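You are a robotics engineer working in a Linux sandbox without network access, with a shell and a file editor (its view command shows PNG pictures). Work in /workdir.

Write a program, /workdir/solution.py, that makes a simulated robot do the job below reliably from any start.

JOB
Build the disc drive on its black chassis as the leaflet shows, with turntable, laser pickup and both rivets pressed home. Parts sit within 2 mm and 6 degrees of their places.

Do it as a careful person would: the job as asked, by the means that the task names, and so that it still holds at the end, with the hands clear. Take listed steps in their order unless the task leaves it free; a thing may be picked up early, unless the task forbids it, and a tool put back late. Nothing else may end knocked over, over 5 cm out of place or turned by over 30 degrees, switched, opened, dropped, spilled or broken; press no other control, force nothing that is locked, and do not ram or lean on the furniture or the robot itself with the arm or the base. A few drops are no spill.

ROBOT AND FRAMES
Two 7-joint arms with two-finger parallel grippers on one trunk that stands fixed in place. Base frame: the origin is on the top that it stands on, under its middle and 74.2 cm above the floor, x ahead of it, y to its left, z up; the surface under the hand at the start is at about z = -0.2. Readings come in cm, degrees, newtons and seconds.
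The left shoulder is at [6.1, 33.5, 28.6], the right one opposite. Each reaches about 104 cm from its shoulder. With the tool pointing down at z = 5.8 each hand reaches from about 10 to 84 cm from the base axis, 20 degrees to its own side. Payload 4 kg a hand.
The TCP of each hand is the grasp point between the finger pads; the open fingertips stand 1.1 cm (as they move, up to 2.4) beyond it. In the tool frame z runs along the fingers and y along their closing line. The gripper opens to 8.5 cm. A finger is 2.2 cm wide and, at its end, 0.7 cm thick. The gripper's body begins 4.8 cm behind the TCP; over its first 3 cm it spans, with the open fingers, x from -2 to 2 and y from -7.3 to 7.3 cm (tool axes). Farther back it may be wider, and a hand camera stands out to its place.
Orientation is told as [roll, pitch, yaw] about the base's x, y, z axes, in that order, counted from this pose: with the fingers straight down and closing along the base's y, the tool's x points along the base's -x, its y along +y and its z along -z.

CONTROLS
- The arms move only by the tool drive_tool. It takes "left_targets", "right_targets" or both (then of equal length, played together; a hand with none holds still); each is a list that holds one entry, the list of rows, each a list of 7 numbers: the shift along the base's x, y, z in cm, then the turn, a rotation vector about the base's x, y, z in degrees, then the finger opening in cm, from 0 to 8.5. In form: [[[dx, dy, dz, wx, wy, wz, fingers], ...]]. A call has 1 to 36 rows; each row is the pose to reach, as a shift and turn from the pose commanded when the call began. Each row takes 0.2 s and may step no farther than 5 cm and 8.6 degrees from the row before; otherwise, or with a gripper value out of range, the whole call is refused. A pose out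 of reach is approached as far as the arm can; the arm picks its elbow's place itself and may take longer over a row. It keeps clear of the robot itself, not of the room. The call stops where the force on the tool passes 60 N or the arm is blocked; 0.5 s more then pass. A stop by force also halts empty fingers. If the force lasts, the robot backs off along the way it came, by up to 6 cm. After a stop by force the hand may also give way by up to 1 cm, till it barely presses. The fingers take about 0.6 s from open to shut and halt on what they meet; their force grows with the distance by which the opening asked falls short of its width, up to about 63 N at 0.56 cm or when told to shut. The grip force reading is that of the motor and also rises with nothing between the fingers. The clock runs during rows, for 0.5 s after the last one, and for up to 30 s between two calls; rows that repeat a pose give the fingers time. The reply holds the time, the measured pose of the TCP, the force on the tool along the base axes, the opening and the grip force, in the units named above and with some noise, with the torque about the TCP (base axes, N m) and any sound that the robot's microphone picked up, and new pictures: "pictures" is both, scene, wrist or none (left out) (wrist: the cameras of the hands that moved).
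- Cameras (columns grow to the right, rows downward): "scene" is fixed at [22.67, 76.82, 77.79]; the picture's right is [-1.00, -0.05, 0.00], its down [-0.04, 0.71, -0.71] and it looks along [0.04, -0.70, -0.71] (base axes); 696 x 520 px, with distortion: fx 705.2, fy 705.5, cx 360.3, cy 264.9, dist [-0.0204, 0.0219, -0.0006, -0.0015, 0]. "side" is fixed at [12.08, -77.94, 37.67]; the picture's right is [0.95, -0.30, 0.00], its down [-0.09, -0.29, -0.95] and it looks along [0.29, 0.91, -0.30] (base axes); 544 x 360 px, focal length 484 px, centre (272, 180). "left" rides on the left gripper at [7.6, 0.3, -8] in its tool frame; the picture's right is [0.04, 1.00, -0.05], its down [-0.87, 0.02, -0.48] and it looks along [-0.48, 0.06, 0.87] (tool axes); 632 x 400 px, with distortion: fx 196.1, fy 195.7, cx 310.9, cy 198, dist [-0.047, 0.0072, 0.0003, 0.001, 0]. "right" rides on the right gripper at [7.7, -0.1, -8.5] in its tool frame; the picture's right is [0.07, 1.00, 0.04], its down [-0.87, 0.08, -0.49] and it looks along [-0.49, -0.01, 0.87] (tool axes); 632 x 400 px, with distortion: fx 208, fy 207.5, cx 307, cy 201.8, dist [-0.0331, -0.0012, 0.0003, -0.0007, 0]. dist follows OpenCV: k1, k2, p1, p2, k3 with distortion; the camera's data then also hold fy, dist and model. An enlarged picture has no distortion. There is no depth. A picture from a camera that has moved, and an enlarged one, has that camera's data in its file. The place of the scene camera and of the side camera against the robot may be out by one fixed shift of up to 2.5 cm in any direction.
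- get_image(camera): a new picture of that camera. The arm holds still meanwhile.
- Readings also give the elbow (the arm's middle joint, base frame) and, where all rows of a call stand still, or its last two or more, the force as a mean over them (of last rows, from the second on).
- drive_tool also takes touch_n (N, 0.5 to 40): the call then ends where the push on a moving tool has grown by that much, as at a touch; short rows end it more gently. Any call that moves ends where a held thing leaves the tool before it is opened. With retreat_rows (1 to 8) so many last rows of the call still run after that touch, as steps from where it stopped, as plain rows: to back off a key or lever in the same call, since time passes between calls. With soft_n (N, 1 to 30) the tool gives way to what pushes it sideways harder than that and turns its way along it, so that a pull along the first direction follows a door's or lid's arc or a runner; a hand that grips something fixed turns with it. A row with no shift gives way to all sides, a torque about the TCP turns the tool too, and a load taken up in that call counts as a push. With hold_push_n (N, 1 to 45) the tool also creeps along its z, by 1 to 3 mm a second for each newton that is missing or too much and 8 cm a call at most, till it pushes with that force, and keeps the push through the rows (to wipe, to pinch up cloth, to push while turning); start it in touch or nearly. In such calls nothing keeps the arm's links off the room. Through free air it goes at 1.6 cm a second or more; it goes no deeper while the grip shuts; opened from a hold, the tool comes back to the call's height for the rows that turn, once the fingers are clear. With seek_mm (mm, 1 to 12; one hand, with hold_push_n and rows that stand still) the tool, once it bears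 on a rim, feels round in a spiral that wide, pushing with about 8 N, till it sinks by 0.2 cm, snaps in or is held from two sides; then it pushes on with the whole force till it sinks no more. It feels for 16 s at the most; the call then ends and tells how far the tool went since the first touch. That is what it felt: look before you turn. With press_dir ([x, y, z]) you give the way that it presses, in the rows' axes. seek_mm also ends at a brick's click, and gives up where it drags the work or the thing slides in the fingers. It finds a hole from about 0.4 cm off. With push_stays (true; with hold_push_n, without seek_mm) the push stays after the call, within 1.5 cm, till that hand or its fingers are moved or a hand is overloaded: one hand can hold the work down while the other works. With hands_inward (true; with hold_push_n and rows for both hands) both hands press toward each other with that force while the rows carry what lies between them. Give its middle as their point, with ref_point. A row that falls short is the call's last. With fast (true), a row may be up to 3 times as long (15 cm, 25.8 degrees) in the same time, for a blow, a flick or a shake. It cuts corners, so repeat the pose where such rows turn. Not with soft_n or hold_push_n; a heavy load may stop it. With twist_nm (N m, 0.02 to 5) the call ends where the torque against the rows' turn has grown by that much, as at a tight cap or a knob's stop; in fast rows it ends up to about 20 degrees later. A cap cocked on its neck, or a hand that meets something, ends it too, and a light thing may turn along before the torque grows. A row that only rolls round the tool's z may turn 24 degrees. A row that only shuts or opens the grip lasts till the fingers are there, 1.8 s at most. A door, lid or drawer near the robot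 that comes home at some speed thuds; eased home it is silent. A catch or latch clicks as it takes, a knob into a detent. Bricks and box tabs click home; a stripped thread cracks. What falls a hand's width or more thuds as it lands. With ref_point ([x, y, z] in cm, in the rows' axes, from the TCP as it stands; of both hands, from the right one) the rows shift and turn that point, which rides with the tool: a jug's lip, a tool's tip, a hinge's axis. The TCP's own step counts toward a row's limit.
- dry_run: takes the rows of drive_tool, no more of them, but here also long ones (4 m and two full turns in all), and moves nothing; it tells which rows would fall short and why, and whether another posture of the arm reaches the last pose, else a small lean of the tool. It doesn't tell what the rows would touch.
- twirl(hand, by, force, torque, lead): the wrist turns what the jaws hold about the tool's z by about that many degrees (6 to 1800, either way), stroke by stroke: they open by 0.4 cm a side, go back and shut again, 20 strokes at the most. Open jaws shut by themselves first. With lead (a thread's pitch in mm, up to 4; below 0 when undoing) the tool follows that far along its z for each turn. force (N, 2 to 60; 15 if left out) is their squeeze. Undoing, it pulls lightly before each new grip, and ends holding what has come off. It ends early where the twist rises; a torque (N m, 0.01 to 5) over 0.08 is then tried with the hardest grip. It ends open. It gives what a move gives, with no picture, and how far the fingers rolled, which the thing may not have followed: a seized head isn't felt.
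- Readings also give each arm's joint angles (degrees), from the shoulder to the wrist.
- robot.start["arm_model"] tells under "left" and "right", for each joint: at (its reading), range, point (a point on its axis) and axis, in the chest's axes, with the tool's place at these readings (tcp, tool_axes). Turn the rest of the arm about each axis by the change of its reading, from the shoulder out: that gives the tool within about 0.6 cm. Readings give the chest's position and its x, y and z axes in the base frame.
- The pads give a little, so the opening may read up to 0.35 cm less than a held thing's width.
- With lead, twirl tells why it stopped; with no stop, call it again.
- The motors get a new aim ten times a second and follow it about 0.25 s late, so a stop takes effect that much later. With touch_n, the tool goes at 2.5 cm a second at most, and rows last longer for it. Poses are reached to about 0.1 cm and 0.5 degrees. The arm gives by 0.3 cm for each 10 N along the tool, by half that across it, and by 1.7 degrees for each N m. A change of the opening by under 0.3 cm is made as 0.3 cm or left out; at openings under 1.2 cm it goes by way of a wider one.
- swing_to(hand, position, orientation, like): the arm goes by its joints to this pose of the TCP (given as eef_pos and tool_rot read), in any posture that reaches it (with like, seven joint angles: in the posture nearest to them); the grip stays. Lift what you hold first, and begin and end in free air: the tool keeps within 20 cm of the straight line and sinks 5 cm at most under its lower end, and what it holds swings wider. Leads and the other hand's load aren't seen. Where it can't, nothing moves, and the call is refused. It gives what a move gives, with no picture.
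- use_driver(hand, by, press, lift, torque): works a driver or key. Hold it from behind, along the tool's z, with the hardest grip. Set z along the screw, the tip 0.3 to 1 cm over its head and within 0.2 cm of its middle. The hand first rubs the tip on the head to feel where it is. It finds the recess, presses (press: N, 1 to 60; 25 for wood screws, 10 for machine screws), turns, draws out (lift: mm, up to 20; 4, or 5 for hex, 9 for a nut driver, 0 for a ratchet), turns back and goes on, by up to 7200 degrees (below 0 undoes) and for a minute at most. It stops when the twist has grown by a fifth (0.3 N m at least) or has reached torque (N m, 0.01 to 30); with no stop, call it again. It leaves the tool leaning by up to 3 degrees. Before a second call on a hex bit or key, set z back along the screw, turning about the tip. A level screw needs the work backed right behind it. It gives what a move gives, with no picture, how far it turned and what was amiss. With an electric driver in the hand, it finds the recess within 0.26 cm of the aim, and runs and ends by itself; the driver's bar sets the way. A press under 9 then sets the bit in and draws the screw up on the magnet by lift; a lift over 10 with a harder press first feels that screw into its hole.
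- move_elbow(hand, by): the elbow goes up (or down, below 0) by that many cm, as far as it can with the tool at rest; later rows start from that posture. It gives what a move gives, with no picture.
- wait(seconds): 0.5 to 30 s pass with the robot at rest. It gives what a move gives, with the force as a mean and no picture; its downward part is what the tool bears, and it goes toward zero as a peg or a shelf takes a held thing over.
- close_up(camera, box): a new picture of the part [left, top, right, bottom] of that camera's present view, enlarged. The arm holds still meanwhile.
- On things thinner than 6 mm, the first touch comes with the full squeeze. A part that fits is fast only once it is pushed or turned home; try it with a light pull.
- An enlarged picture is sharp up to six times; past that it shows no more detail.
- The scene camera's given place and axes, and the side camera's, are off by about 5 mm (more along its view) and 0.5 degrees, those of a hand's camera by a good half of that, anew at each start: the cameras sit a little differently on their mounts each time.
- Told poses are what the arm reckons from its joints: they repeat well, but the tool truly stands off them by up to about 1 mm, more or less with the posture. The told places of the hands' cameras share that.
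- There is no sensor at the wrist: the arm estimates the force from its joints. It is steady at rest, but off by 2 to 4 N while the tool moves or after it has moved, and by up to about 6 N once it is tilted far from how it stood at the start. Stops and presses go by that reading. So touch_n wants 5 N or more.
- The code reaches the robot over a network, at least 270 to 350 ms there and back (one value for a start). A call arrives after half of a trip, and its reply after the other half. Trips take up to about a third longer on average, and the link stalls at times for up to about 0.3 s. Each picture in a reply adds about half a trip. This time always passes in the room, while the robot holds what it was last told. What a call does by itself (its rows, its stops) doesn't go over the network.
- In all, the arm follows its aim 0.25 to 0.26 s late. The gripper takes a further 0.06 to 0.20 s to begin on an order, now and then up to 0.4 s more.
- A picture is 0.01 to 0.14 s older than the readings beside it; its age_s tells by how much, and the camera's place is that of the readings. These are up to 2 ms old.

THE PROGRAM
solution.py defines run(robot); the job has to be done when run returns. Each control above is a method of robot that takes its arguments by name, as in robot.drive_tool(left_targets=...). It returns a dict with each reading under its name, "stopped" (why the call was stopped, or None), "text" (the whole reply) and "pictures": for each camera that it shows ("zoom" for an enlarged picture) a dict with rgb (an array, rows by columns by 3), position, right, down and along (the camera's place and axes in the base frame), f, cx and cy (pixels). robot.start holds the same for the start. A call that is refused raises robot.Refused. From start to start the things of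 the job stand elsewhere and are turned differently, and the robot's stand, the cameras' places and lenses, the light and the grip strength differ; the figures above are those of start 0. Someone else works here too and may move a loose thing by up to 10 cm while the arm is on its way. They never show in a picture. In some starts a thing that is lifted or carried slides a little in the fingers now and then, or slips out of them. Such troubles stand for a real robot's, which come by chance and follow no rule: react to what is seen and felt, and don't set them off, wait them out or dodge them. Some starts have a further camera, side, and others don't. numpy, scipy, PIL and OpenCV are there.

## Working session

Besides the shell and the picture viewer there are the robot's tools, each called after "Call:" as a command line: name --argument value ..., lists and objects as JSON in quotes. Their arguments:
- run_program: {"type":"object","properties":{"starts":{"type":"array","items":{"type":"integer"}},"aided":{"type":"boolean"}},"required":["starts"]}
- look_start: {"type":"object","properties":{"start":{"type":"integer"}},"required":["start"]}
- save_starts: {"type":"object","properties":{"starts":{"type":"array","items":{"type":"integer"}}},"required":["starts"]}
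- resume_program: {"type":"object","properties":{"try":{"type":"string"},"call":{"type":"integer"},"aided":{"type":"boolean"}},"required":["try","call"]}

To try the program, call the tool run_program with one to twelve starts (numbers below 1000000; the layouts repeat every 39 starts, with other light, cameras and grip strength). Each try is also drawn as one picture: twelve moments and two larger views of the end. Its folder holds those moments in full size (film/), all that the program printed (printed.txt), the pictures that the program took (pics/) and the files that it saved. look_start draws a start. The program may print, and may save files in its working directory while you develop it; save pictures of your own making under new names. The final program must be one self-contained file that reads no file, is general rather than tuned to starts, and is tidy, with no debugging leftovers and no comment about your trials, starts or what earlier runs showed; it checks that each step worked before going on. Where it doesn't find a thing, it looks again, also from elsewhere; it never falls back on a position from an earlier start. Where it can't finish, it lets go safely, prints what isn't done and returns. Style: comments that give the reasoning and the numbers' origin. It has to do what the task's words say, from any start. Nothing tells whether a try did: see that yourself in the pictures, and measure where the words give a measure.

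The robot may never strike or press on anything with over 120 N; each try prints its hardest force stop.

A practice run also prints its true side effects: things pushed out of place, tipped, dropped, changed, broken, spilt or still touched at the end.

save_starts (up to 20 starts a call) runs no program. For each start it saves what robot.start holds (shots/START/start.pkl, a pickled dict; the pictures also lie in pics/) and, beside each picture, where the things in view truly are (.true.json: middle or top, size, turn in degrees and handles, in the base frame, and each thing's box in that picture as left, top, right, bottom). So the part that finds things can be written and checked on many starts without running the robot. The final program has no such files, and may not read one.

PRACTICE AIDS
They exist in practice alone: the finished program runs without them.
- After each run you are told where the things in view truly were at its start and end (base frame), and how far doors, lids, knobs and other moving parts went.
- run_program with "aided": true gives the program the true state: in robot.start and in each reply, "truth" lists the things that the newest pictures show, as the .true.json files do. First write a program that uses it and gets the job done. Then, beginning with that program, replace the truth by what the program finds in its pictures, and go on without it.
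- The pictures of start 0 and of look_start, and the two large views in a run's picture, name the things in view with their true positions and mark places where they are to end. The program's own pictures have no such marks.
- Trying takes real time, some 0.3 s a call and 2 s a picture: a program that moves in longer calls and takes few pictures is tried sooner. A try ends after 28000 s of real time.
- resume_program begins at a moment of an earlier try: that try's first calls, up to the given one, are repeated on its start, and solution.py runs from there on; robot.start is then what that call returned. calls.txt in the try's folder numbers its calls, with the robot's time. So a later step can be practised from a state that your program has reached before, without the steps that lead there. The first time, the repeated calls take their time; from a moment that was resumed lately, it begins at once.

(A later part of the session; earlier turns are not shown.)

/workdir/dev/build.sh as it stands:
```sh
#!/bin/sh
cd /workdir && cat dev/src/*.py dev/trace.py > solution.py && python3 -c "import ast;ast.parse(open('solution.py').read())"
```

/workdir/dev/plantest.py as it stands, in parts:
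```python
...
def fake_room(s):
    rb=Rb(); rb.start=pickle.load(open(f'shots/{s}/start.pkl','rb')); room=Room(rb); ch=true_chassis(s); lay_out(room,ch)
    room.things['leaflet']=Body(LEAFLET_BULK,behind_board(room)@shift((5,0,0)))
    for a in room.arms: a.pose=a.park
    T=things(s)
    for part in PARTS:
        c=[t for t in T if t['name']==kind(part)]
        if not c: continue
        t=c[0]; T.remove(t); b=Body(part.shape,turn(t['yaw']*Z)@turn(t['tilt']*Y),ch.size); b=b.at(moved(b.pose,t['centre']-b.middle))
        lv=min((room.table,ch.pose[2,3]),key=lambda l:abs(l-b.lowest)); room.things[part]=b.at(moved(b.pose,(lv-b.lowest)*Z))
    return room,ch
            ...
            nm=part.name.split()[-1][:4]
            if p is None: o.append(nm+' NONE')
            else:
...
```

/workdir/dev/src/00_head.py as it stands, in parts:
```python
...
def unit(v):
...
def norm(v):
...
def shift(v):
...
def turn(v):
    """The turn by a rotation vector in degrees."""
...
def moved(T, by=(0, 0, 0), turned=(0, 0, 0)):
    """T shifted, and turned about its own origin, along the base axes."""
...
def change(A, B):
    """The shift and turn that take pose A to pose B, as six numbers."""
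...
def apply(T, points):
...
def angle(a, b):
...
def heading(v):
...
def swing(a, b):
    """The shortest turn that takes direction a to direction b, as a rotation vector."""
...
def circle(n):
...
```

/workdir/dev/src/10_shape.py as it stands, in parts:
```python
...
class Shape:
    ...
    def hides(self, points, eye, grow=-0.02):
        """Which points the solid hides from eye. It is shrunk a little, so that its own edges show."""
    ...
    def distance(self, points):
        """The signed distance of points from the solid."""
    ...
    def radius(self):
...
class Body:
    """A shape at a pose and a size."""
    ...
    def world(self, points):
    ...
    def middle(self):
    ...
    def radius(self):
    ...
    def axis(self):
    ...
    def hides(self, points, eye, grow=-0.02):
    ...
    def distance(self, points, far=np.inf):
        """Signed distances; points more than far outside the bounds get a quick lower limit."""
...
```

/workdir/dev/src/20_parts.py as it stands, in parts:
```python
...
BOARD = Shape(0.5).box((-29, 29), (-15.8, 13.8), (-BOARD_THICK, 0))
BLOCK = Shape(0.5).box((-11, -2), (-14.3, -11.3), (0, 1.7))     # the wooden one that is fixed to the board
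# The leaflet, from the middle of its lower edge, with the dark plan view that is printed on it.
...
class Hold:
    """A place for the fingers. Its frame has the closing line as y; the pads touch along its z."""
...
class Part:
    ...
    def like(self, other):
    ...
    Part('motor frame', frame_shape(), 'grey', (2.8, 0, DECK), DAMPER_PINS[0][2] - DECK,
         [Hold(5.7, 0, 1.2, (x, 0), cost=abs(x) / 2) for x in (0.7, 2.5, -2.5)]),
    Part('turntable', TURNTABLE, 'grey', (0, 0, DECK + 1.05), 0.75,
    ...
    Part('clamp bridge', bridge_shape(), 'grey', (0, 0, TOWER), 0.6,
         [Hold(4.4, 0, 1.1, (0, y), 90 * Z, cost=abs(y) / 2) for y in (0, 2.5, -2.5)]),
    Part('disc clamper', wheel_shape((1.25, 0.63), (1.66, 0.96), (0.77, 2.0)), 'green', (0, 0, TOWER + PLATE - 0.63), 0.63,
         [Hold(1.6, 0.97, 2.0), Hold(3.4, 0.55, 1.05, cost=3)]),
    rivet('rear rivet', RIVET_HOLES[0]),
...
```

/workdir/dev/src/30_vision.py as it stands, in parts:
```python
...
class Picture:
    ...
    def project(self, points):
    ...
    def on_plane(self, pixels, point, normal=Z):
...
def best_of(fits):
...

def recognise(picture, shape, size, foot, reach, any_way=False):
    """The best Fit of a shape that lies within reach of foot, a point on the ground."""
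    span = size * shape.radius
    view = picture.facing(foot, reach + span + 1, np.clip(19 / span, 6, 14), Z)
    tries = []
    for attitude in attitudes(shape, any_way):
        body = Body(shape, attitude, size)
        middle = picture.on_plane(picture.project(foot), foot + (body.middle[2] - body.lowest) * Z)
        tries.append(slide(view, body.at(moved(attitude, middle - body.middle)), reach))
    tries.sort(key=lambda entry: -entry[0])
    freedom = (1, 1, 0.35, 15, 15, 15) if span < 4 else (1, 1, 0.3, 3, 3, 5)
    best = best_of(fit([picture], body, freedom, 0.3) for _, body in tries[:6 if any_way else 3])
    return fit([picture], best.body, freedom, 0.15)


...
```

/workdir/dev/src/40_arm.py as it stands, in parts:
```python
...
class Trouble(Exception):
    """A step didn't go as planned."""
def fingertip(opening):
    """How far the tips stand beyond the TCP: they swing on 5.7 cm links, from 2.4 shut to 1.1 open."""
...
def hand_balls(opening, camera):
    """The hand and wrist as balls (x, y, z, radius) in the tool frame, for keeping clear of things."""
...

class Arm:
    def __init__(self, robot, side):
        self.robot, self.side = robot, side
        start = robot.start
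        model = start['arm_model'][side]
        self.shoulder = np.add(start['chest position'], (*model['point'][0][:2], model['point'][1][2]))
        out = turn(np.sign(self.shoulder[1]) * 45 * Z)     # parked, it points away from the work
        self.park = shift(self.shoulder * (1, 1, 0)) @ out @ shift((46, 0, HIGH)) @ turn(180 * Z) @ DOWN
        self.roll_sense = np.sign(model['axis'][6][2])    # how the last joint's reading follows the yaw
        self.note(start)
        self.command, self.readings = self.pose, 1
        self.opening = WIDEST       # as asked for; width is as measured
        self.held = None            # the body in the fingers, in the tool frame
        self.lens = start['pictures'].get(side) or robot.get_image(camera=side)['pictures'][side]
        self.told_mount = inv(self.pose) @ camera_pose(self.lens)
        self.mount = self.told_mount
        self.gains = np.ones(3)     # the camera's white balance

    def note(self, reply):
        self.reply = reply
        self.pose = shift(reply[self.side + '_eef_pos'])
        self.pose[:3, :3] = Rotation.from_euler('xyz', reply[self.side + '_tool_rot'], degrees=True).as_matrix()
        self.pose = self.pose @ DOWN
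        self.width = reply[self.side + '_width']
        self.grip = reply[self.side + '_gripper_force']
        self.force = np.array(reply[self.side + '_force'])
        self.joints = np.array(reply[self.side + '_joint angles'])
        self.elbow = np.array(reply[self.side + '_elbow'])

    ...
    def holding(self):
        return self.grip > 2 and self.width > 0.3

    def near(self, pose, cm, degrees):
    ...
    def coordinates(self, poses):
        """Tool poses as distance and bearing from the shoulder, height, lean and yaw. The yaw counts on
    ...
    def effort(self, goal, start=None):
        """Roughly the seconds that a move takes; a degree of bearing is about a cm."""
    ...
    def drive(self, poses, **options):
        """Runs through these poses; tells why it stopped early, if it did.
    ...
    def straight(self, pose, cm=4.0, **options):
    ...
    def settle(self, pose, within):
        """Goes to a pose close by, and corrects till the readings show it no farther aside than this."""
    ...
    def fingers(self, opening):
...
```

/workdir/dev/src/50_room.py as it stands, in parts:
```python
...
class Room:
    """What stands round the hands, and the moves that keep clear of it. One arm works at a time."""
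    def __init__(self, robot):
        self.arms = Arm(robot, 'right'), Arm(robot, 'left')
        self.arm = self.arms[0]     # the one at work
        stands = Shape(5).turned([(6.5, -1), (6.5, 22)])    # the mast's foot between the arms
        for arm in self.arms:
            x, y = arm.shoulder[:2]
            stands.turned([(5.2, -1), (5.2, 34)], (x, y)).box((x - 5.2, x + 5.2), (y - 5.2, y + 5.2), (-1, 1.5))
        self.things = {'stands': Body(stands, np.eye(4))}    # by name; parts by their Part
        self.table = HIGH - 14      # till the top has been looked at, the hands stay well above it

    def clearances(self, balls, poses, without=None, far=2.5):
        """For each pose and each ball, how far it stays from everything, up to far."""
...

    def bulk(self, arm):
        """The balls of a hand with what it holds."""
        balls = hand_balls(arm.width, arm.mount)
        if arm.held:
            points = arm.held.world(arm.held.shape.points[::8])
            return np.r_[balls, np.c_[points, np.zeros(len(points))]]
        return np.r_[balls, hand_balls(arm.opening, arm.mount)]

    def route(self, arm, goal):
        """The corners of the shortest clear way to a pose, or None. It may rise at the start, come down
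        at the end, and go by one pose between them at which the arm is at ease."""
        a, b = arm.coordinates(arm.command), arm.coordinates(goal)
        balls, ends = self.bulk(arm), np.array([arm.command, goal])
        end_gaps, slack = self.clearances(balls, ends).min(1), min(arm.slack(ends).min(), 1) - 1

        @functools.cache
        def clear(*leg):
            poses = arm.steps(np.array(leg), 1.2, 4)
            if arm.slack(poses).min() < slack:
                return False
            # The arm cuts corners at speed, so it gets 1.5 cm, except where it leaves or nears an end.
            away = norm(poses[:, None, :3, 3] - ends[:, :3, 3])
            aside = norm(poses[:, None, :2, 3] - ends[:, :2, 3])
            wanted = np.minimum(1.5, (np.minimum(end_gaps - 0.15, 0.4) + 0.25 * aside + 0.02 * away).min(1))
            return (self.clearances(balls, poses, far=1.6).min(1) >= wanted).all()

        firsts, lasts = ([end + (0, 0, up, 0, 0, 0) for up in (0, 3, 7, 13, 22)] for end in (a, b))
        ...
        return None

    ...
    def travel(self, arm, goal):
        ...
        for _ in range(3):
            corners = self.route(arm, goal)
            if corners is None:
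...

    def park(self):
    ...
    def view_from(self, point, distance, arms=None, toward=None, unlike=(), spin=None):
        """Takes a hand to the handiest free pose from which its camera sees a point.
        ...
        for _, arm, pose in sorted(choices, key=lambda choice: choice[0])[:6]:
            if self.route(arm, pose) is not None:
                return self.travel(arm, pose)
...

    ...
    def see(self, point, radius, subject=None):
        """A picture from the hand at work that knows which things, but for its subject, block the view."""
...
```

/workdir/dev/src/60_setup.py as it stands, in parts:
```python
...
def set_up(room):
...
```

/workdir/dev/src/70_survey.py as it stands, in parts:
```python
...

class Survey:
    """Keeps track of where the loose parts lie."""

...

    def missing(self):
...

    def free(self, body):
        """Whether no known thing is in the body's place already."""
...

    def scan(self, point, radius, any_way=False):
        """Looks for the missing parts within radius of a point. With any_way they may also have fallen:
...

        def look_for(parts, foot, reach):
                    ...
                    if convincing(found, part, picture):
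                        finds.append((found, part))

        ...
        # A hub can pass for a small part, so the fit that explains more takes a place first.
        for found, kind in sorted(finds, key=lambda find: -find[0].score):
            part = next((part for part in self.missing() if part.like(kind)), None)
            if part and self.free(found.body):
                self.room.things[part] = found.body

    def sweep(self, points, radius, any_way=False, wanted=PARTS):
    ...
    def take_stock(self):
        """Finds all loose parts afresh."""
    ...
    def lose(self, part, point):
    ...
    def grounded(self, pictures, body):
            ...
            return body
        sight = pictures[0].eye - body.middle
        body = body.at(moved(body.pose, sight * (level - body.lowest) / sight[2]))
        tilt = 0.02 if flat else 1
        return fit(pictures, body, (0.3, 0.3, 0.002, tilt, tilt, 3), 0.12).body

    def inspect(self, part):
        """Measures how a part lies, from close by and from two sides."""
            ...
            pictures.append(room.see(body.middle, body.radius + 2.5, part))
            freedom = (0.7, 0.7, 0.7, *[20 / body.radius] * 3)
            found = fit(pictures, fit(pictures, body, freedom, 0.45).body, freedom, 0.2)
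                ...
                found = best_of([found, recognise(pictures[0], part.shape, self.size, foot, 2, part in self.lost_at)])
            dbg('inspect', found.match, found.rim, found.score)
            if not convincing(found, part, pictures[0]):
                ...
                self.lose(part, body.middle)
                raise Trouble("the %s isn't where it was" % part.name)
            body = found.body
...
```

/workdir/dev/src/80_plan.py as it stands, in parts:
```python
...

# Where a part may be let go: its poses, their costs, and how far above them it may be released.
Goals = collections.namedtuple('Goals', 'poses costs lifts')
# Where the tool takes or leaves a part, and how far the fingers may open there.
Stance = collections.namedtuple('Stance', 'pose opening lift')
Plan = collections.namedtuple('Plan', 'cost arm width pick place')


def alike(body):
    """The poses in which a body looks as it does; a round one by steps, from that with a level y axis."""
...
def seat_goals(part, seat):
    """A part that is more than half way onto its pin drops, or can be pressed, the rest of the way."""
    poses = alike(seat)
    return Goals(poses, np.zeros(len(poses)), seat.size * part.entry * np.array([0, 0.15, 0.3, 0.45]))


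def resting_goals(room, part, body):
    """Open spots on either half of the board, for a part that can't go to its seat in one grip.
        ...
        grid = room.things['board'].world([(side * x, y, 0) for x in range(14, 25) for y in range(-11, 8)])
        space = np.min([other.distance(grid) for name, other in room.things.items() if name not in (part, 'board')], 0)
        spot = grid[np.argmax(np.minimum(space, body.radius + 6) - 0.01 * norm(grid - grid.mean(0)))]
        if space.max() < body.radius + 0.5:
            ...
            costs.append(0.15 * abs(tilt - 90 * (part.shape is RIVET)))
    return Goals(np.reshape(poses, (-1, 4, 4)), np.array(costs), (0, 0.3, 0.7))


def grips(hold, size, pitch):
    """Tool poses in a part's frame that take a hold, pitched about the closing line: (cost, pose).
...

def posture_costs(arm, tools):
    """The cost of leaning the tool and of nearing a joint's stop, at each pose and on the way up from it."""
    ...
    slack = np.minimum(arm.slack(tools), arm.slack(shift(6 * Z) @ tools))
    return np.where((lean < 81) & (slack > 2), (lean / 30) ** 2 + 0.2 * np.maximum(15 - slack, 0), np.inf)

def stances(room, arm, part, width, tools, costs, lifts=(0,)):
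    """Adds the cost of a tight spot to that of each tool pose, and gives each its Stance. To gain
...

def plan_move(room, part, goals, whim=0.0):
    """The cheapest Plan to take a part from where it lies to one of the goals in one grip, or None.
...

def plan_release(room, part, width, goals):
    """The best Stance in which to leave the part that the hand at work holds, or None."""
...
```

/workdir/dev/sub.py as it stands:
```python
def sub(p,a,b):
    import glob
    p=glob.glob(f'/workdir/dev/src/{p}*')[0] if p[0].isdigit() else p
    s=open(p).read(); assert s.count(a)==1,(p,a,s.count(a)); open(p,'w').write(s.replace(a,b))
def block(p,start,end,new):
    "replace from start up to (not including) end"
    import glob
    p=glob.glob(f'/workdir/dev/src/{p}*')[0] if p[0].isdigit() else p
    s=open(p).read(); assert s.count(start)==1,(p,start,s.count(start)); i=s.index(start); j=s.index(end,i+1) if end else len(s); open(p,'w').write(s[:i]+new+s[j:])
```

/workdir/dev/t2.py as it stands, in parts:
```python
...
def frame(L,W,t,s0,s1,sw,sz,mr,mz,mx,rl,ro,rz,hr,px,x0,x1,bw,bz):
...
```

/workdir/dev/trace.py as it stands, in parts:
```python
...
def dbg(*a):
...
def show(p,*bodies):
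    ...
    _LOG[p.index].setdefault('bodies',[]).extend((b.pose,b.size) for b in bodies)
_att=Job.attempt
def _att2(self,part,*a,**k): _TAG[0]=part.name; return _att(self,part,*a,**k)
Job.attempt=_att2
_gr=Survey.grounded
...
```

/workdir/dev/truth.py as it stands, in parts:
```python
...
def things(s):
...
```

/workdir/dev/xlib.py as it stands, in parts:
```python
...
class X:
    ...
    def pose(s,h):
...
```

View /workdir/view/m.png

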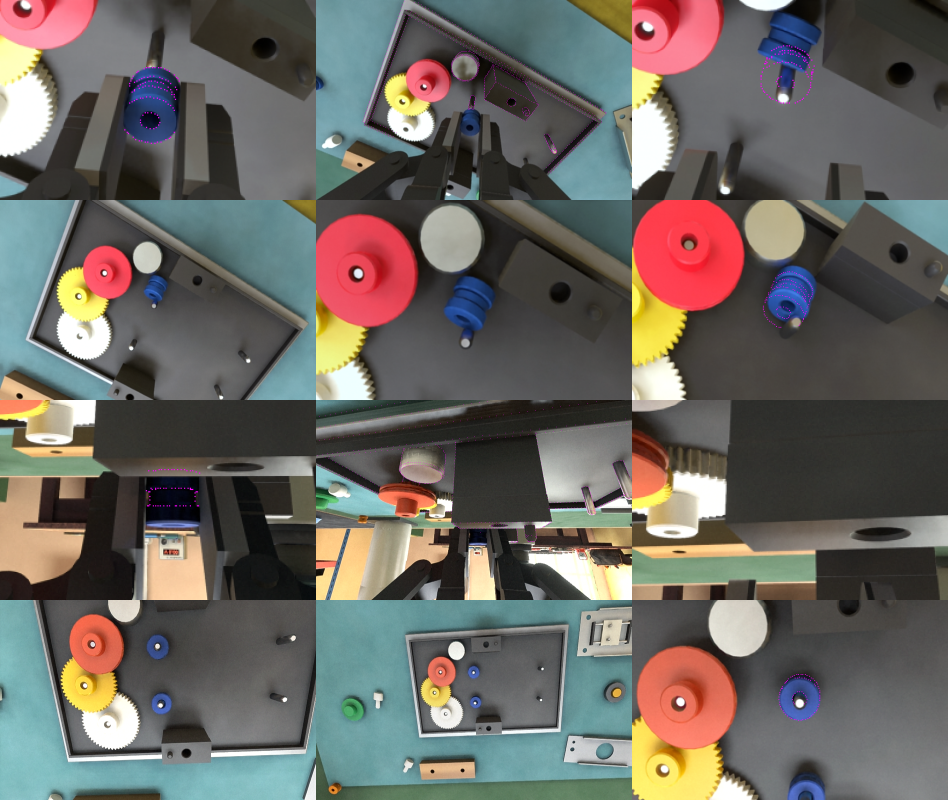

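```bash
cd /workdir && cat > /tmp/e.py <<'E'
exec(open('dev/sub.py').read())
sub('20',"box((-11, -2), (-14.3, -11.3), (0, 1.7))     #","box((-11.55, -2.5), (-14.25, -11.4), (0, 1.7))      #")

# ---- arm
sub('40',"        self.note(start)\n","        self.snaps = 0              # how many push fits have been heard to go home\n        self.note(start)\n")
sub('40',"        self.reply = reply\n","        self.reply = reply\n        self.snaps += 'snap' in str(reply.get('heard'))\n")

# ---- room
sub('50',"stands.turned([(5.2, -1), (5.2, 34)], (x, y)).box(","stands.turned([(5.2, -1), (5.2, 20), (9, 20), (9, 70)], (x, y))     # with the room that a shoulder needs\n            stands.box(")
block('50','    def bulk(self, arm):','        @functools.cache','''    def space(self, points, without):
        """How far these points lie from everything but the ground."""
        return np.min([body.distance(points) for name, body in self.things.items() if name not in (without, 'board')], 0)

    def bulk(self, arm):
        """The balls of a hand as it is now, and as it will be once its fingers have moved."""
        return np.r_[hand_balls(arm.width, arm.mount), skin(arm.held) if arm.held else hand_balls(arm.opening, arm.mount)]

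    def route(self, arm, start, goal, balls, without=None):
        """The corners of the shortest clear way between two poses, or None. It may rise at the start,
        come down at the end, and go by one pose between them at which the arm is at ease."""
        ends = np.array([start, goal])
        a, b = arm.coordinates(ends)
        end_gaps, slack = self.clearances(balls, ends, without).min(1), min(arm.slack(ends).min(), 1) - 1

''')
sub('50',"self.clearances(balls, poses, far=1.6)","self.clearances(balls, poses, without, far=1.6)")
sub('50',"corners = self.route(arm, goal)","corners = self.route(arm, arm.command, goal, self.bulk(arm))")
sub('50',"if self.route(arm, pose) is not None:","if self.route(arm, arm.command, pose, self.bulk(arm)) is not None:")
sub('40','class Arm:','''def skin(body):
    """Some points of a body, as balls without a radius."""
    return np.pad(body.world(body.shape.points[::8]), ((0, 0), (0, 1)))


class Arm:''')

# ---- survey
block('70','    def free(self, body):','    def scan(','''    def unclaimed(self, part, body, eye):
        """Whether a body that was seen from eye is more than a second sight of a known thing."""
        points = body.middle + 0.7 * (body.world(body.shape.points[::5]) - body.middle)
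        beyond = body.middle + 4 * unit(body.middle - eye)
        for name, other in self.room.things.items():
            if name in PARTS and (name.like(part) or name in self.loose) and other.hides(beyond[None], eye):
                return False
            if name != 'board' and (other.distance(points, 0.1) < 0).mean() > 0.3:
                return False
        return True

''')
sub('70',"                        finds.append((found, part))","                        finds.append((found.score, part, stood(found.body, foot[2], picture.eye)))")
sub('70','''        for found, kind in sorted(finds, key=lambda find: -find[0].score):
            part = next((part for part in self.missing() if part.like(kind)), None)
            if part and self.free(found.body):
                self.room.things[part] = found.body
''','''        for _, kind, body in sorted(finds, key=lambda find: -find[0]):
            part = next((part for part in self.missing() if part.like(kind)), None)
            if part and self.unclaimed(part, body, picture.eye):
                self.room.things[part] = body
''')
sub('70','class Survey:','''def stood(body, level, eye):
    """A body slid along the line of sight from eye till it stands on this level."""
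    sight = eye - body.middle
    return body.at(moved(body.pose, sight * (level - body.lowest) / sight[2]))


class Survey:''')
sub('70','''        sight = pictures[0].eye - body.middle
        body = body.at(moved(body.pose, sight * (level - body.lowest) / sight[2]))
        tilt = 0.02 if flat else 1
        return fit(pictures, body, (0.3,''','''        tilt = 0.02 if flat else 1
        return fit(pictures, stood(body, level, pictures[0].eye), (0.3,''')
block('70','''            freedom = (0.7, 0.7, 0.7, *[20 / body.radius] * 3)''',"            dbg('inspect'",'''            # The first picture leaves the distance in doubt, so the second tries several.
            sight = unit(pictures[0].eye - body.middle)
            freedom = (0.7, 0.7, 0.7, *[20 / body.radius] * 3)
            found = best_of(fit(pictures, fit(pictures, body.at(moved(body.pose, nearer * sight)), freedom, 0.4).body, freedom, 0.2)
                            for nearer in (0, -0.9, 0.9)[:2 * len(pictures) - 1])
            if len(pictures) == 1:
                foot = pictures[0].on_plane(pictures[0].project(body.middle), body.lowest * Z)
                found = best_of([found, recognise(pictures[0], part.shape, self.size, foot, 2, part in self.lost_at)])
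''')

# ---- plan
sub('80',"""# Where a part may be let go: its poses, their costs, and how far above them it may be released.
Goals = collections.namedtuple('Goals', 'poses costs lifts')""","""# Where a part may be let go: its poses and their costs, how far above them it may be released, from
# what height it is lowered, and how far the tool may lean for that.
Goals = collections.namedtuple('Goals', 'poses costs lifts hover lean')""")
sub('80','''    """A part that is more than half way onto its pin drops, or can be pressed, the rest of the way."""
    poses = alike(seat)
    return Goals(poses, np.zeros(len(poses)), seat.size * part.entry * np.array([0, 0.15, 0.3, 0.45]))
''','''    """A part that is more than half way onto its pin drops, or can be pressed, the rest of the way.
    A leaning hand sees the seat poorly, so only a rivet, which can't be stood up first, is put in so."""
    poses, entry = alike(seat), seat.size * part.entry
    return Goals(poses, np.zeros(len(poses)), entry * np.array([0, 0.15, 0.3, 0.45]), entry + 1,
                 FLATTEST if part.shape is RIVET else 32)
''')
sub('80',"        space = np.min([other.distance(grid) for name, other in room.things.items() if name not in (part, 'board')], 0)\n","        space = room.space(grid, part)\n")
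sub('80',"(0, 0.3, 0.7))","(0, 0.3, 0.7), 1.7, FLATTEST)")
sub('80',"Plan = collections.namedtuple('Plan', 'cost arm width pick place')\n","Plan = collections.namedtuple('Plan', 'cost arm width pick place')\nFLATTEST = 81   # the lean at which the wrist comes down to the top\nLIFT = 2.5      # how far a part is raised before it is carried off\n")
sub('80',"def posture_costs(arm, tools):","def posture_costs(arm, tools, flattest=FLATTEST):")
sub('80',"(lean < 81)","(lean < flattest)")
block('80','def plan_move(','def plan_release(','''def poised(tool):
    """The pose from which the fingers come down on a part: above it, and along the pads' faces."""
    closing = tool[:3, 1]
    return moved(tool, 2.2 * unit(Z - closing * closing[2]))


def plan_move(room, part, goals, whim=0.0):
    """The cheapest Plan to take a part from where it lies to one of the goals in one grip, or None.

    Grips are tried in the order of what they cost at least. whim shakes up that order after a failure.
    """
    body, choices, dice = room.things[part], [], np.random.default_rng()
    lying = alike(body)
    handicap = {arm: 1.5 * (arm is not room.arm) + 3 * whim * dice.random() for arm in room.arms}
    for hold, pitch in itertools.product(part.holds, range(0 if part.shape.round else -165, 181, 15)):
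        family = grips(hold, body.size, pitch)
        for arm, flip in itertools.product(room.arms, (np.eye(4), turn(180 * Z)) if family else ()):
            picks, places = lying @ family[0][1] @ flip, goals.poses @ family[0][1] @ flip
            pairs = ((posture_costs(arm, picks) + 0.2 * arm.effort(picks) + whim * dice.random(len(picks)))[:, None]
                     + posture_costs(arm, places, goals.lean) + goals.costs + 0.4 * arm.effort(places, picks[:, None]) + handicap[arm])
            least = pairs.min(initial=np.inf)
            choices += [(least + cost, cost, pairs, arm, body.size * hold.width, grip @ flip) for cost, grip in family]
    best = Plan(np.inf, *[None] * 4)
    for least, cost, pairs, arm, width, grip in sorted(choices, key=lambda choice: choice[0]):
        if least >= best.cost - 0.7:
            break
        balls = hand_balls(width + 0.4, arm.mount)
        if (body.distance(apply(body.pose @ grip, balls[:, :3])) - balls[:, 3]).min() < 0.12:
            continue
        costs = np.where(pairs + cost < best.cost, pairs + cost, np.inf)
        totals, picks = stances(room, arm, part, width, lying @ grip, costs.min(1))
        i = totals.argmin()
        if totals[i] >= best.cost:
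            continue
        totals, places = stances(room, arm, part, width, goals.poses @ grip, costs[i] - costs[i].min() + totals[i], goals.lifts)
        j = totals.argmin()
        if totals[j] >= best.cost:
            continue
        # A way that is barred for one grip is barred for its whole family, which shares pairs.
        if room.route(arm, arm.command, poised(picks[i].pose), hand_balls(picks[i].opening, arm.mount)) is None:
            pairs[i] = np.inf
        elif room.route(arm, moved(picks[i].pose, LIFT * Z), moved(places[j].pose, goals.hover * Z),
                        np.r_[balls, skin(body.at(inv(grip)))], part) is None:
            pairs[i, j] = np.inf
        else:
            best = Plan(totals[j], arm, width, picks[i], places[j])
    return best if best.arm else None


def plan_nudge(room, part):
    """A level push that takes a hemmed-in part out into the open: (arm, opening, start, end), or None.
    The inside of one finger pushes; where there is room, the other keeps the part from rolling on."""
    body, choices = room.things[part], []
    for way, stroke in itertools.product(np.pad(circle(24), ((0, 0), (0, 1))), (2, 4, 6, 9)):
        path = np.array([shift(far * way) for far in np.arange(0, stroke + 0.1, 0.5)])
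        gaps = room.clearances(skin(body), shift(0.3 * Z) @ path, part).min(1)
        before, after = room.space(body.middle + np.outer((0, stroke), way), part) - body.radius
        if gaps.min() < min(gaps[0], 0) - 0.15 or after < min(before + 0.5, 2):
            continue
        extent = (body.world(body.shape.points) - body.middle) @ way
        openings = min(np.ptp(extent) + 0.7, WIDEST), WIDEST
        for arm, opening, aside, yaw in itertools.product(room.arms, openings, (0, -0.45, 0.45, -0.9, 0.9), (-90, 90)):
            place = np.r_[body.middle[:2], body.lowest + 0.3 + fingertip(opening)] + (extent.min() - 0.3 + opening / 2) * way
            tools = path @ shift(place) @ turn((heading(way) + yaw) * Z) @ DOWN @ shift(aside * X)
            cost = 0.2 * stroke - 2 * min(after, 3) + 2 * abs(aside) + 0.3 * opening + posture_costs(arm, tools[[0, -1]]).sum()
            choices.append((cost, arm, opening, tools))
    for cost, arm, opening, tools in sorted(choices, key=lambda choice: choice[0]):
        balls = hand_balls(opening, arm.mount)
        if (cost < np.inf and room.clearances(balls, tools, part, far=0.3).min() > 0.08
                and room.route(arm, arm.command, poised(tools[0]), balls) is not None):
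            return arm, opening, tools[0], tools[-1]
    return None


''')
E
python3 /tmp/e.py && cat > dev/src/90_job.py <<'E'


# ------------------------------------------------------------------------------------------------
# The job
# ------------------------------------------------------------------------------------------------

TOUCH = 7       # the force reading is off by up to 4 N on the move
PRESSES = 12, 22, 32, 41, 50    # push fits take up to about 36 N; the arm stops by itself at 60
FAILURES = 7    # how often a part may go wrong before the job is given up
# How a part may have moved in the fingers: as they shut on it; and since then not at all, by sliding
# up or down, or also by turning.
ON_GRIPPING = (0.15, 0.15, 0.003, 0.1, 0.1, 3), (0.2, 0.2, 0.03, 4, 4, 4)
ON_THE_WAY = (0.003, 0.003, 0.003, 0.03, 0.03, 0.1), (0.003, 0.003, 0.5, 0.03, 0.03, 0.1), (0.05, 0.05, 0.2, 6, 6, 6)


class Job:
    def __init__(self, room):
        self.room, self.survey = room, Survey(room)
        self.size = room.things['chassis'].size

    # Seats

    def seat(self, part):
        return Body(part.shape, self.room.things['chassis'].pose @ shift(self.size * np.array(part.seat)), self.size)

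    def seat_for(self, part, body):
        """The body in its seat, turned no more than it needs to be."""
        seat = self.seat(part)
        if not part.shape.round:
            return body.at(min(alike(seat), key=lambda pose: norm(change(body.pose, pose)[3:])))
        end = np.sign(body.axis[2]) if part.shape.twofold else 1
        upright = body.at(moved(body.pose, turned=swing(body.axis, end * Z)))
        return body.at(moved(upright.pose, seat.middle - upright.middle))

    def off_seat(self, part, body):
        """How far a body is beside its seat, above it and turned from it."""
        goal = self.seat_for(part, body)
        off = body.middle - goal.middle
        return norm(off[:2]), off[2], norm(change(goal.pose, body.pose)[3:])

    def on_pin(self, part, body):
        aside, above, turned = self.off_seat(part, body)
        return aside < 0.25 and turned < 12 and -0.35 < above < 0.8 * self.size * part.entry

    # Looking

    def refit_chassis(self, part):
        """Seen by the same camera from the same pose as the held part, so their errors cancel."""
        room, chassis = self.room, self.room.things['chassis']
        picture = room.see(self.seat(part).middle, 9, 'chassis')
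        picture.blockers.append(room.arm.load)
        found = fit([picture], chassis, (0.3, 0.3, 0.1, 0.1, 0.1, 1), 0.25)
        dbg('chassis', found.match, found.score, change(chassis.pose, found.body.pose))
        show(picture, found.body)
        if found.match < 0.3:
            raise Trouble("the chassis isn't where it was")
        room.things['chassis'] = found.body

    def in_hand(self, part, freedoms):
        """Measures how the part sits in the fingers. A wider freedom is used only if it fits clearly better."""
        arm, best = self.room.arm, None
        picture = self.room.see_part(part, arm.load)
        expected = arm.load
        for freedom in freedoms:
            found = refit(picture, expected, freedom, (0, -0.45, 0.45, 0.9) if freedom[2] > 0.1 else (0,))
            dbg('in hand', found.match, found.rim, found.score, change(expected.pose, found.body.pose))
            if not best or found.match > 1.2 * best.match:
                best = found
        show(picture, best.body)
        if best.match < 0.25:
            raise Trouble("the %s doesn't show between the fingers" % part.name)
        arm.held = best.body.at(inv(arm.pose) @ best.body.pose)

    def behold(self, part):
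        """Measures how a part sits on its pin, from where the hand is, or else from better places."""
        room, eyes = self.room, []
        goal = self.seat_for(part, room.things[part])
        for _ in range(3):
            if eyes:
                room.view_from(goal.middle, 16 + goal.radius, unlike=eyes + [goal.middle + Z])
            picture = room.see_part(part, goal)
            eyes.append(picture.eye)
            found = refit(picture, goal, (0.01, 0.01, 0.5, 3, 3, 1), np.arange(0, 0.8 * part.entry, 0.4))
            dbg('behold', found.match, found.rim, found.score, change(goal.pose, found.body.pose))
            show(picture, found.body)
            if found.match > 0.42 and self.on_pin(part, found.body):
                room.things[part] = found.body
                return
        self.survey.lose(part, goal.middle)
        raise Trouble("the %s didn't stay in its seat" % part.name)

    # Handling

    def come_down(self, part, goal):
        arm = self.room.arm
        if arm.straight(goal, 0.3, touch_n=TOUCH) and not arm.near(goal, 0.15, 2):
            raise Trouble('the fingers met something on their way down to the %s' % part.name)

    def take_hold(self, part, plan):
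        """0.4 less than its width holds a rigid part with 20 to 40 N. A damper gets only a few newtons:
        squeezed by a tenth, its hole is narrower than its pin."""
        arm = plan.arm
        squeezes, enough = ((0.12, 0.19, 0.3), 1.8) if part.soft else ((0.4, 0.7), 7)
        for squeeze in squeezes:
            arm.fingers(plan.width - squeeze)
            dbg('gripped', plan.width, arm.width, arm.grip)
            if arm.grip > enough:
                return
            arm.fingers(plan.pick.opening)
        raise Trouble('the fingers missed the %s' % part.name)

    def pick(self, part, plan):
        room, arm, body = self.room, plan.arm, self.room.things[part]
        arm.fingers(plan.pick.opening)
        room.travel(arm, poised(plan.pick.pose))
        picture = room.see_part(part, body)
        found = fit([picture], body, (0.2, 0.2, 0.005, 0.1, 0.1, 1), 0.25)
        dbg('before grip', found.match, found.rim, found.score, change(body.pose, found.body.pose))
        show(picture, found.body)
        if found.match < 0.3:
            self.survey.lose(part, body.middle)
            raise Trouble("the %s isn't where it was" % part.name)
        room.things[part] = found.body
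        goal = found.body.pose @ inv(body.pose) @ plan.pick.pose
        if not arm.near(poised(goal), 0.2 * (plan.pick.opening - plan.width), 1):
            arm.settle(poised(goal), 0.1)
        self.come_down(part, goal)
        self.take_hold(part, plan)
        arm.held = body.at(inv(arm.pose) @ room.things.pop(part).pose)
        self.in_hand(part, ON_GRIPPING)
        arm.straight(moved(arm.pose, LIFT * Z), 1)

    def let_go(self, part, opening):
        arm = self.room.arm
        self.room.things[part], arm.held = arm.load, None
        arm.fingers(opening)
        arm.straight(moved(arm.pose, 3.5 * Z), 1.2)

    def set_down(self, part, goals, place):
        room, arm = self.room, self.room.arm
        room.travel(arm, moved(place.pose, goals.hover * Z))
        arm.straight(moved(place.pose, place.lift * Z), 0.2, touch_n=TOUCH)
        self.let_go(part, place.opening)
        self.survey.lost_at[part] = room.things[part].middle

    def nudge(self, part):
        room = self.room
        push = plan_nudge(room, part)
        if not push:
            raise Trouble("the fingers can't get at the %s" % part.name)
        arm, opening, start, end = push
        dbg('nudge', arm.side, opening, change(start, end))
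        arm.fingers(opening)
        room.travel(arm, poised(start))
        self.come_down(part, start)
        arm.straight(end, 0.4, touch_n=TOUCH)
        self.survey.lose(part, room.things[part].middle + change(start, arm.pose)[:3])
        arm.straight(moved(arm.pose, 3.5 * Z - 0.3 * unit(change(start, end)[:3])), 1.2)

    def lower(self, part, goal, lift):
        """Lowers the held part onto its pin, till lift above the tool's goal; tells whether it went on."""
        arm, entry = self.room.arm, self.size * part.entry
        if part.soft:   # its light grip slips before the arm feels anything, so the camera has to tell
            arm.straight(moved(goal, (entry - 0.85) * Z), 0.12, touch_n=TOUCH)
            self.in_hand(part, ON_THE_WAY)
            dbg('half', *self.off_seat(part, arm.load))
            if not self.on_pin(part, arm.load):
                return False
        arm.straight(moved(goal, lift * Z), 0.15, touch_n=TOUCH)
        dbg('down', change(goal, arm.pose), 'entry', entry, 'lift', lift)
        return arm.pose[2, 3] - goal[2, 3] < max(entry - 0.3, lift + 0.12)

    def insert(self, part, goals, place):
        """Lines the part up over its seat by sight and lowers it. If it comes to bear on the pin or the
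        rim it is lined up afresh, and at last made to feel round for the way in."""
        room, arm, entry = self.room, self.room.arm, self.size * part.entry
        room.travel(arm, moved(place.pose, goals.hover * Z))
        for feel in False, False, not part.soft:
            self.in_hand(part, ON_THE_WAY)
            self.refit_chassis(part)
            goal = self.seat_for(part, arm.load).pose @ inv(arm.held.pose)
            if norm(change(place.pose, goal)[3:]) > 12:
                raise Trouble('the %s has turned in the fingers' % part.name)
            arm.settle(moved(goal, (entry + 0.3) * Z), 0.05)
            # A part that was pushed up in the fingers doesn't take them deeper than was planned.
            entered = self.lower(part, goal, min(place.lift + max(place.pose[2, 3] - goal[2, 3] - 0.1, 0), entry / 2))
            if feel and not entered:
                arm.drive([arm.command] * 2, hold_push_n=10, seek_mm=3, press_dir=[0, 0, -1])
                dbg('sought', change(goal, arm.pose))
                self.in_hand(part, ON_THE_WAY)
                entered = self.on_pin(part, arm.load)
            if not arm.holding:
                raise Trouble('the %s slipped out' % part.name)
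            if entered:
                return self.let_go(part, place.opening)
            arm.straight(moved(goal, goals.hover * Z), 0.6)
        raise Trouble("the %s doesn't go in" % part.name)

    def press(self, part, forces):
        """Presses the part down with the fingertips, harder each time till it snaps home.
        Tells how far above its seat it then feels."""
        room, seat = self.room, self.seat(part)
        height, gap = self.size * np.array(part.face)
        top = moved(seat.pose, (height + fingertip(gap)) * Z)
        tools = np.array([top @ turn(yaw * Z) @ DOWN for yaw in range(0, 360, 15 if part.shape.round else 180)])
        arm = room.arm
        gaps = room.clearances(hand_balls(gap, arm.mount), tools, part, far=0.5).min(1)
        tool = tools[np.argmin(posture_costs(arm, tools) + arm.effort(tools) - 20 * gaps)]
        arm.fingers(gap)
        above = moved(tool, (self.size * part.entry + 0.5) * Z)
        room.travel(arm, above)
        arm.settle(above, 0.08)
        arm.straight(moved(tool, -0.2 * Z), 0.15, touch_n=TOUCH)
        dbg('touched', change(tool, arm.pose))
        # Under load the arm also bends away from its shoulder, and drags the part askew with 0.3 of the
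        # force. A push that leans as much toward the shoulder comes out straight.
        way, snaps = -unit(Z + 0.3 * unit((tool[:3, 3] - arm.shoulder) * (1, 1, 0))), arm.snaps
        for force in forces:
            arm.drive([arm.command] * 4, hold_push_n=force, press_dir=way.tolist())
            if arm.snaps > snaps:
                break
        dbg('pressed', change(tool, arm.pose), force)
        felt = arm.pose[2, 3] - tool[2, 3]
        arm.straight(moved(arm.command, -(0.06 * force + 0.3) * way), 1)    # as far as the arm gave way
        arm.straight(moved(arm.command, 3 * Z), 1.2)
        return felt

    # Steps

    def snaps(self):
        return sum(arm.snaps for arm in self.room.arms)

    def bring(self, part, whim):
        """Gets a part onto its pin. One that can't go there in one grip is first put down in the open,
        and one that can't be gripped is first pushed out of its corner."""
        room = self.room
        for _ in range(4):
            body = self.survey.inspect(part)
            dbg('lies', body.middle, angle(body.axis, Z), body.lowest - room.table)
            if self.on_pin(part, body):
                return
            for goals, put in ((seat_goals(part, self.seat(part)), self.insert),
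                               (resting_goals(room, part, body), self.set_down)):
                plan = plan_move(room, part, goals, whim)
                if plan:
                    dbg('plan', put == self.insert, plan.cost, plan.arm.side, angle(plan.pick.pose[:3, 2], -Z), angle(plan.place.pose[:3, 2], -Z), plan.place.lift)
                    self.pick(part, plan)
                    put(part, goals, plan.place)
                    if put == self.insert:
                        return self.behold(part)
                    break
            else:
                self.nudge(part)
        raise Trouble("the %s doesn't come to lie handily" % part.name)

    def send_home(self, part, snaps):
        """Takes a part that is on its pin all the way down. A push fit is home once it has been heard
        to snap; snaps is the count from before the part was touched."""
        if part.push_fit:
            self.press(part, PRESSES if self.snaps() == snaps else PRESSES[:2])
            self.behold(part)
            if self.snaps() == snaps:
                raise Trouble("the %s hasn't snapped home" % part.name)
        else:
            _, above, turned = self.off_seat(part, self.room.things[part])
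            if (above > 0.2 or turned > 5) and self.press(part, PRESSES[:1]) > 0.2:
                raise Trouble("the %s doesn't go all the way down" % part.name)
        self.room.things[part] = self.seat_for(part, self.room.things[part])

    def recover(self, part):
        """Frees the hand after trouble: what it still holds is set down, what it lost is noted as lost."""
        room, arm = self.room, self.room.arm
        if arm.held and arm.holding:
            arm.straight(moved(arm.pose, 3 * Z), 1)
            goals = resting_goals(room, part, arm.held)
            place = plan_release(room, part, arm.width + 0.2, goals)
            try:
                if place and arm.holding:
                    return self.set_down(part, goals, place)
            except Trouble:
                pass
        if arm.held:
            if arm.holding:
                arm.straight(moved(arm.pose, (room.table - arm.load.lowest) * Z), 0.4, touch_n=TOUCH)
            self.survey.lose(part, arm.load.middle)
            arm.held = None
        arm.fingers(arm.width + 0.5)
        if room.clearances(room.bulk(arm), arm.pose[None]).min() < 2:
            arm.straight(moved(arm.pose, 3 * Z), 1.5)

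    def install(self, part):
        snaps = self.snaps()
        for failures in range(FAILURES):
            dbg('==', part.name, failures)
            try:
                if failures in (2, 5):      # something else may have been moved into the way
                    self.room.park()
                    self.survey.take_stock()
                self.bring(part, whim=min(failures, 2))
                self.send_home(part, snaps)
                return self.survey.loose.remove(part)
            except Trouble as trouble:
                print('Trying again: %s.' % trouble)
                dbg('TROUBLE', trouble)
                self.recover(part)
        raise Trouble("the %s couldn't be fitted" % part.name)


def run(robot):
    room = Room(robot)
    loose = PARTS
    try:
        set_up(room)
        job = Job(room)
        loose = job.survey.loose
        job.survey.take_stock()
        for part in PARTS:
            job.install(part)
    except (Trouble, robot.Refused) as trouble:
        print('Stopped: %s.' % trouble)
    try:
        room.park()
    except (Trouble, robot.Refused) as trouble:
        print('Not parked: %s.' % trouble)
    print('Not done: %s.' % ', '.join(part.name for part in loose) if loose else 'The drive is built.')
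E
cat > /tmp/e.py <<'E'
exec(open('dev/sub.py').read())
sub('40','''        return self.grip > 2 and self.width > 0.3
''','''        return self.grip > 0.8 and self.width > 0.3

    @property
    def load(self):
        """The held body in the base frame."""
        return self.held.at(self.pose @ self.held.pose)
''')
sub('30','def recognise(','''def refit(picture, expected, freedom, rises):
    """The best Fit of a body near its expected pose, looked for at each of these heights above it."""
    rough = [fit([picture], expected.at(moved(expected.pose, rise * Z)), freedom, reach, expected.pose).body
             for rise in rises for reach in (0.2, 0.45)]
    return best_of(fit([picture], body, freedom, 0.12, expected.pose) for body in rough)


def recognise(''')
open('dev/src/50_room.py','a').write('''
    def see_part(self, part, body):
        return self.see(body.middle, min(body.radius + 1.5, 6), part)
''')
sub('20',"for x in (0.7, 2.5, -2.5)]),","for x in (0.7, 2.5, -2.5)], face=(1.23, 4.8)),    # on its rails")
sub('20',"for y in (0, 2.5, -2.5)]),","for y in (0, 2.5, -2.5)], face=(PLATE, 5)),")
sub('20',"Hold(3.4, 0.55, 1.05, cost=3)]),","Hold(3.4, 0.55, 1.05, cost=3)], face=(2.0, 0)),")
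sub('dev/trace.py',"_att=Job.attempt","_att=Job.bring"); sub('dev/trace.py',"Job.attempt=_att2","Job.bring=_att2")
sub('dev/plantest.py',"for a in room.arms: a.pose=a.park","for a in room.arms: a.pose=a.command=a.park")
sub('dev/plantest.py',"if p is None: o.append(nm+' NONE')","if p is None: t1=time.time(); n=plan_nudge(room,part); o.append(nm+' NONE %.0fs nudge %s %.0fs'%(t1-t0,n and (n[1],change(*n[2:])[:2]),time.time()-t1))")
E
python3 /tmp/e.py; dev/build.sh; export OMP_NUM_THREADS=1; (timeout 550 python3 dev/plantest.py $(seq 0 2 38) > /tmp/a.txt 2>&1 &); timeout 550 python3 dev/plantest.py $(seq 1 2 38) > /tmp/b.txt 2>&1; sleep 10; sort -n /tmp/a.txt /tmp/b.txt | sed 's/ lift[^ ]* sp[^ ]*//g'
```

```text
0 rive l c24 l30/60 3s | rive l c22 l33/60 5s
1 damp r c6 l0/0 10s | pick l c14 l30/30 2s | STAGE rive l c6 l15/15 3s | rive r c24 l60/30 5s
2 damp r c5 l0/0 4s | STAGE rive l c17 l30/0 7s | rive l c24 l15/75 5s
3 damp r c5 l0/0 7s | damp r c6 l15/15 5s | damp r c6 l15/15 5s | damp r c9 l30/30 7s | pick r c10 l15/0 3s | STAGE rive r c8 l0/0 8s | STAGE rive l c7 l15/15 4s
4 damp r c8 l15/15 7s | rive l c25 l15/75 3s | rive r c20 l60/30 5s
5 turn r c9 l15/15 1s | rive r c20 l75/15 7s | STAGE rive r c18 l30/0 7s
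6 brid r c9 l30/30 1s | rive l c25 l15/75 5s | rive NONE 20s nudge (np.float64(2.9969400212979957), array([ 0., -6.])) 0s
7 rive l c22 l15/75 6s | STAGE rive l c8 l0/0 9s
8 damp r c5 l0/0 5s | turn l c9 l18/15 4s | STAGE rive l c5 l0/0 3s | STAGE rive r c12 l15/15 8s
9 damp r c5 l0/0 4s | pick r c8 l33/15 1s | STAGE rive r c5 l0/0 6s | STAGE rive l c8 l15/15 4s
10 turn r c10 l30/30 2s | brid l c9 l15/15 2s | rive r c24 l60/30 6s | rive NONE 16s nudge (np.float64(2.9074777617556506), array([0., 2.])) 2s
11 STAGE damp r c19 l15/30 22s | STAGE rive l c6 l15/15 3s | STAGE rive r c6 l0/0 2s
12 damp r c6 l0/0 5s | pick l c9 l15/15 2s | rive NONE 23s nudge (np.float64(3.01103598088549), array([0., 9.])) 0s | STAGE rive r c6 l0/0 6s
14 damp r c5 l0/0 6s | pick l c10 l15/15 3s | rive r c24 l15/75 6s | rive l c23 l15/75 7s
15 rive l c18 l15/75 3s | rive r c27 l15/75 6s
16 damp r c5 l0/0 4s | STAGE rive l c6 l15/15 5s | STAGE rive r c8 l15/15 5s
17 turn l c12 l24/15 4s | STAGE rive l c8 l4/30 3s | rive l c23 l15/75 5s
18 damp r c6 l0/0 9s | STAGE rive r c9 l0/0 5s | STAGE rive r c6 l0/0 6s
20 STAGE rive r c6 l0/0 9s | STAGE rive r c6 l0/0 6s
21 rive r c23 l15/75 5s | rive r c21 l15/75 3s
22 STAGE damp l c15 l30/30 12s | STAGE rive l c6 l15/15 3s | rive r c23 l15/75 3s
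23 damp r c6 l0/0 6s | damp r c6 l0/0 5s | turn r c12 l21/30 1s | pick l c10 l15/15 2s | brid l c9 l15/15 3s | STAGE rive l c4 l0/0 6s | STAGE rive l c5 l0/0 5s
24 damp r c6 l0/0 4s | STAGE damp r c19 l15/30 17s | turn r c9 l27/0 2s | pick NONE 7s nudge None 3s | rive l c26 l15/75 4s | rive r c22 l60/30 5s
25 damp r c6 l0/0 9s | rive r c26 l41/60 6s | STAGE rive r c6 l15/15 4s
26 damp l c5 l0/0 4s | pick l c13 l21/15 2s | rive r c27 l15/75 4s | rive l c28 l15/75 4s
27 rive r c24 l15/75 6s | rive r c25 l15/75 3s
28 damp l c6 l15/15 4s | STAGE rive l c8 l4/30 4s | STAGE rive l c10 l15/0 8s
29 damp l c5 l0/0 4s | damp r c22 l76/15 3s | brid l c9 l15/15 2s | rive l c22 l60/30 6s | rive NONE 15s nudge None 1s
31 damp r c5 l0/0 6s | pick r c10 l22/0 1s | brid l c9 l15/15 2s | rive r c24 l15/75 5s | rive l c26 l15/75 3s
33 pick r c9 l0/0 2s | brid l c8 l0/0 1s | STAGE rive r c8 l0/0 6s | rive l c29 l15/75 3s
35 damp r c7 l0/0 6s | STAGE rive l c4 l0/0 3s | STAGE rive r c6 l0/0 5s
37 rive r c21 l15/75 5s | STAGE rive r c4 l0/0 2s
```

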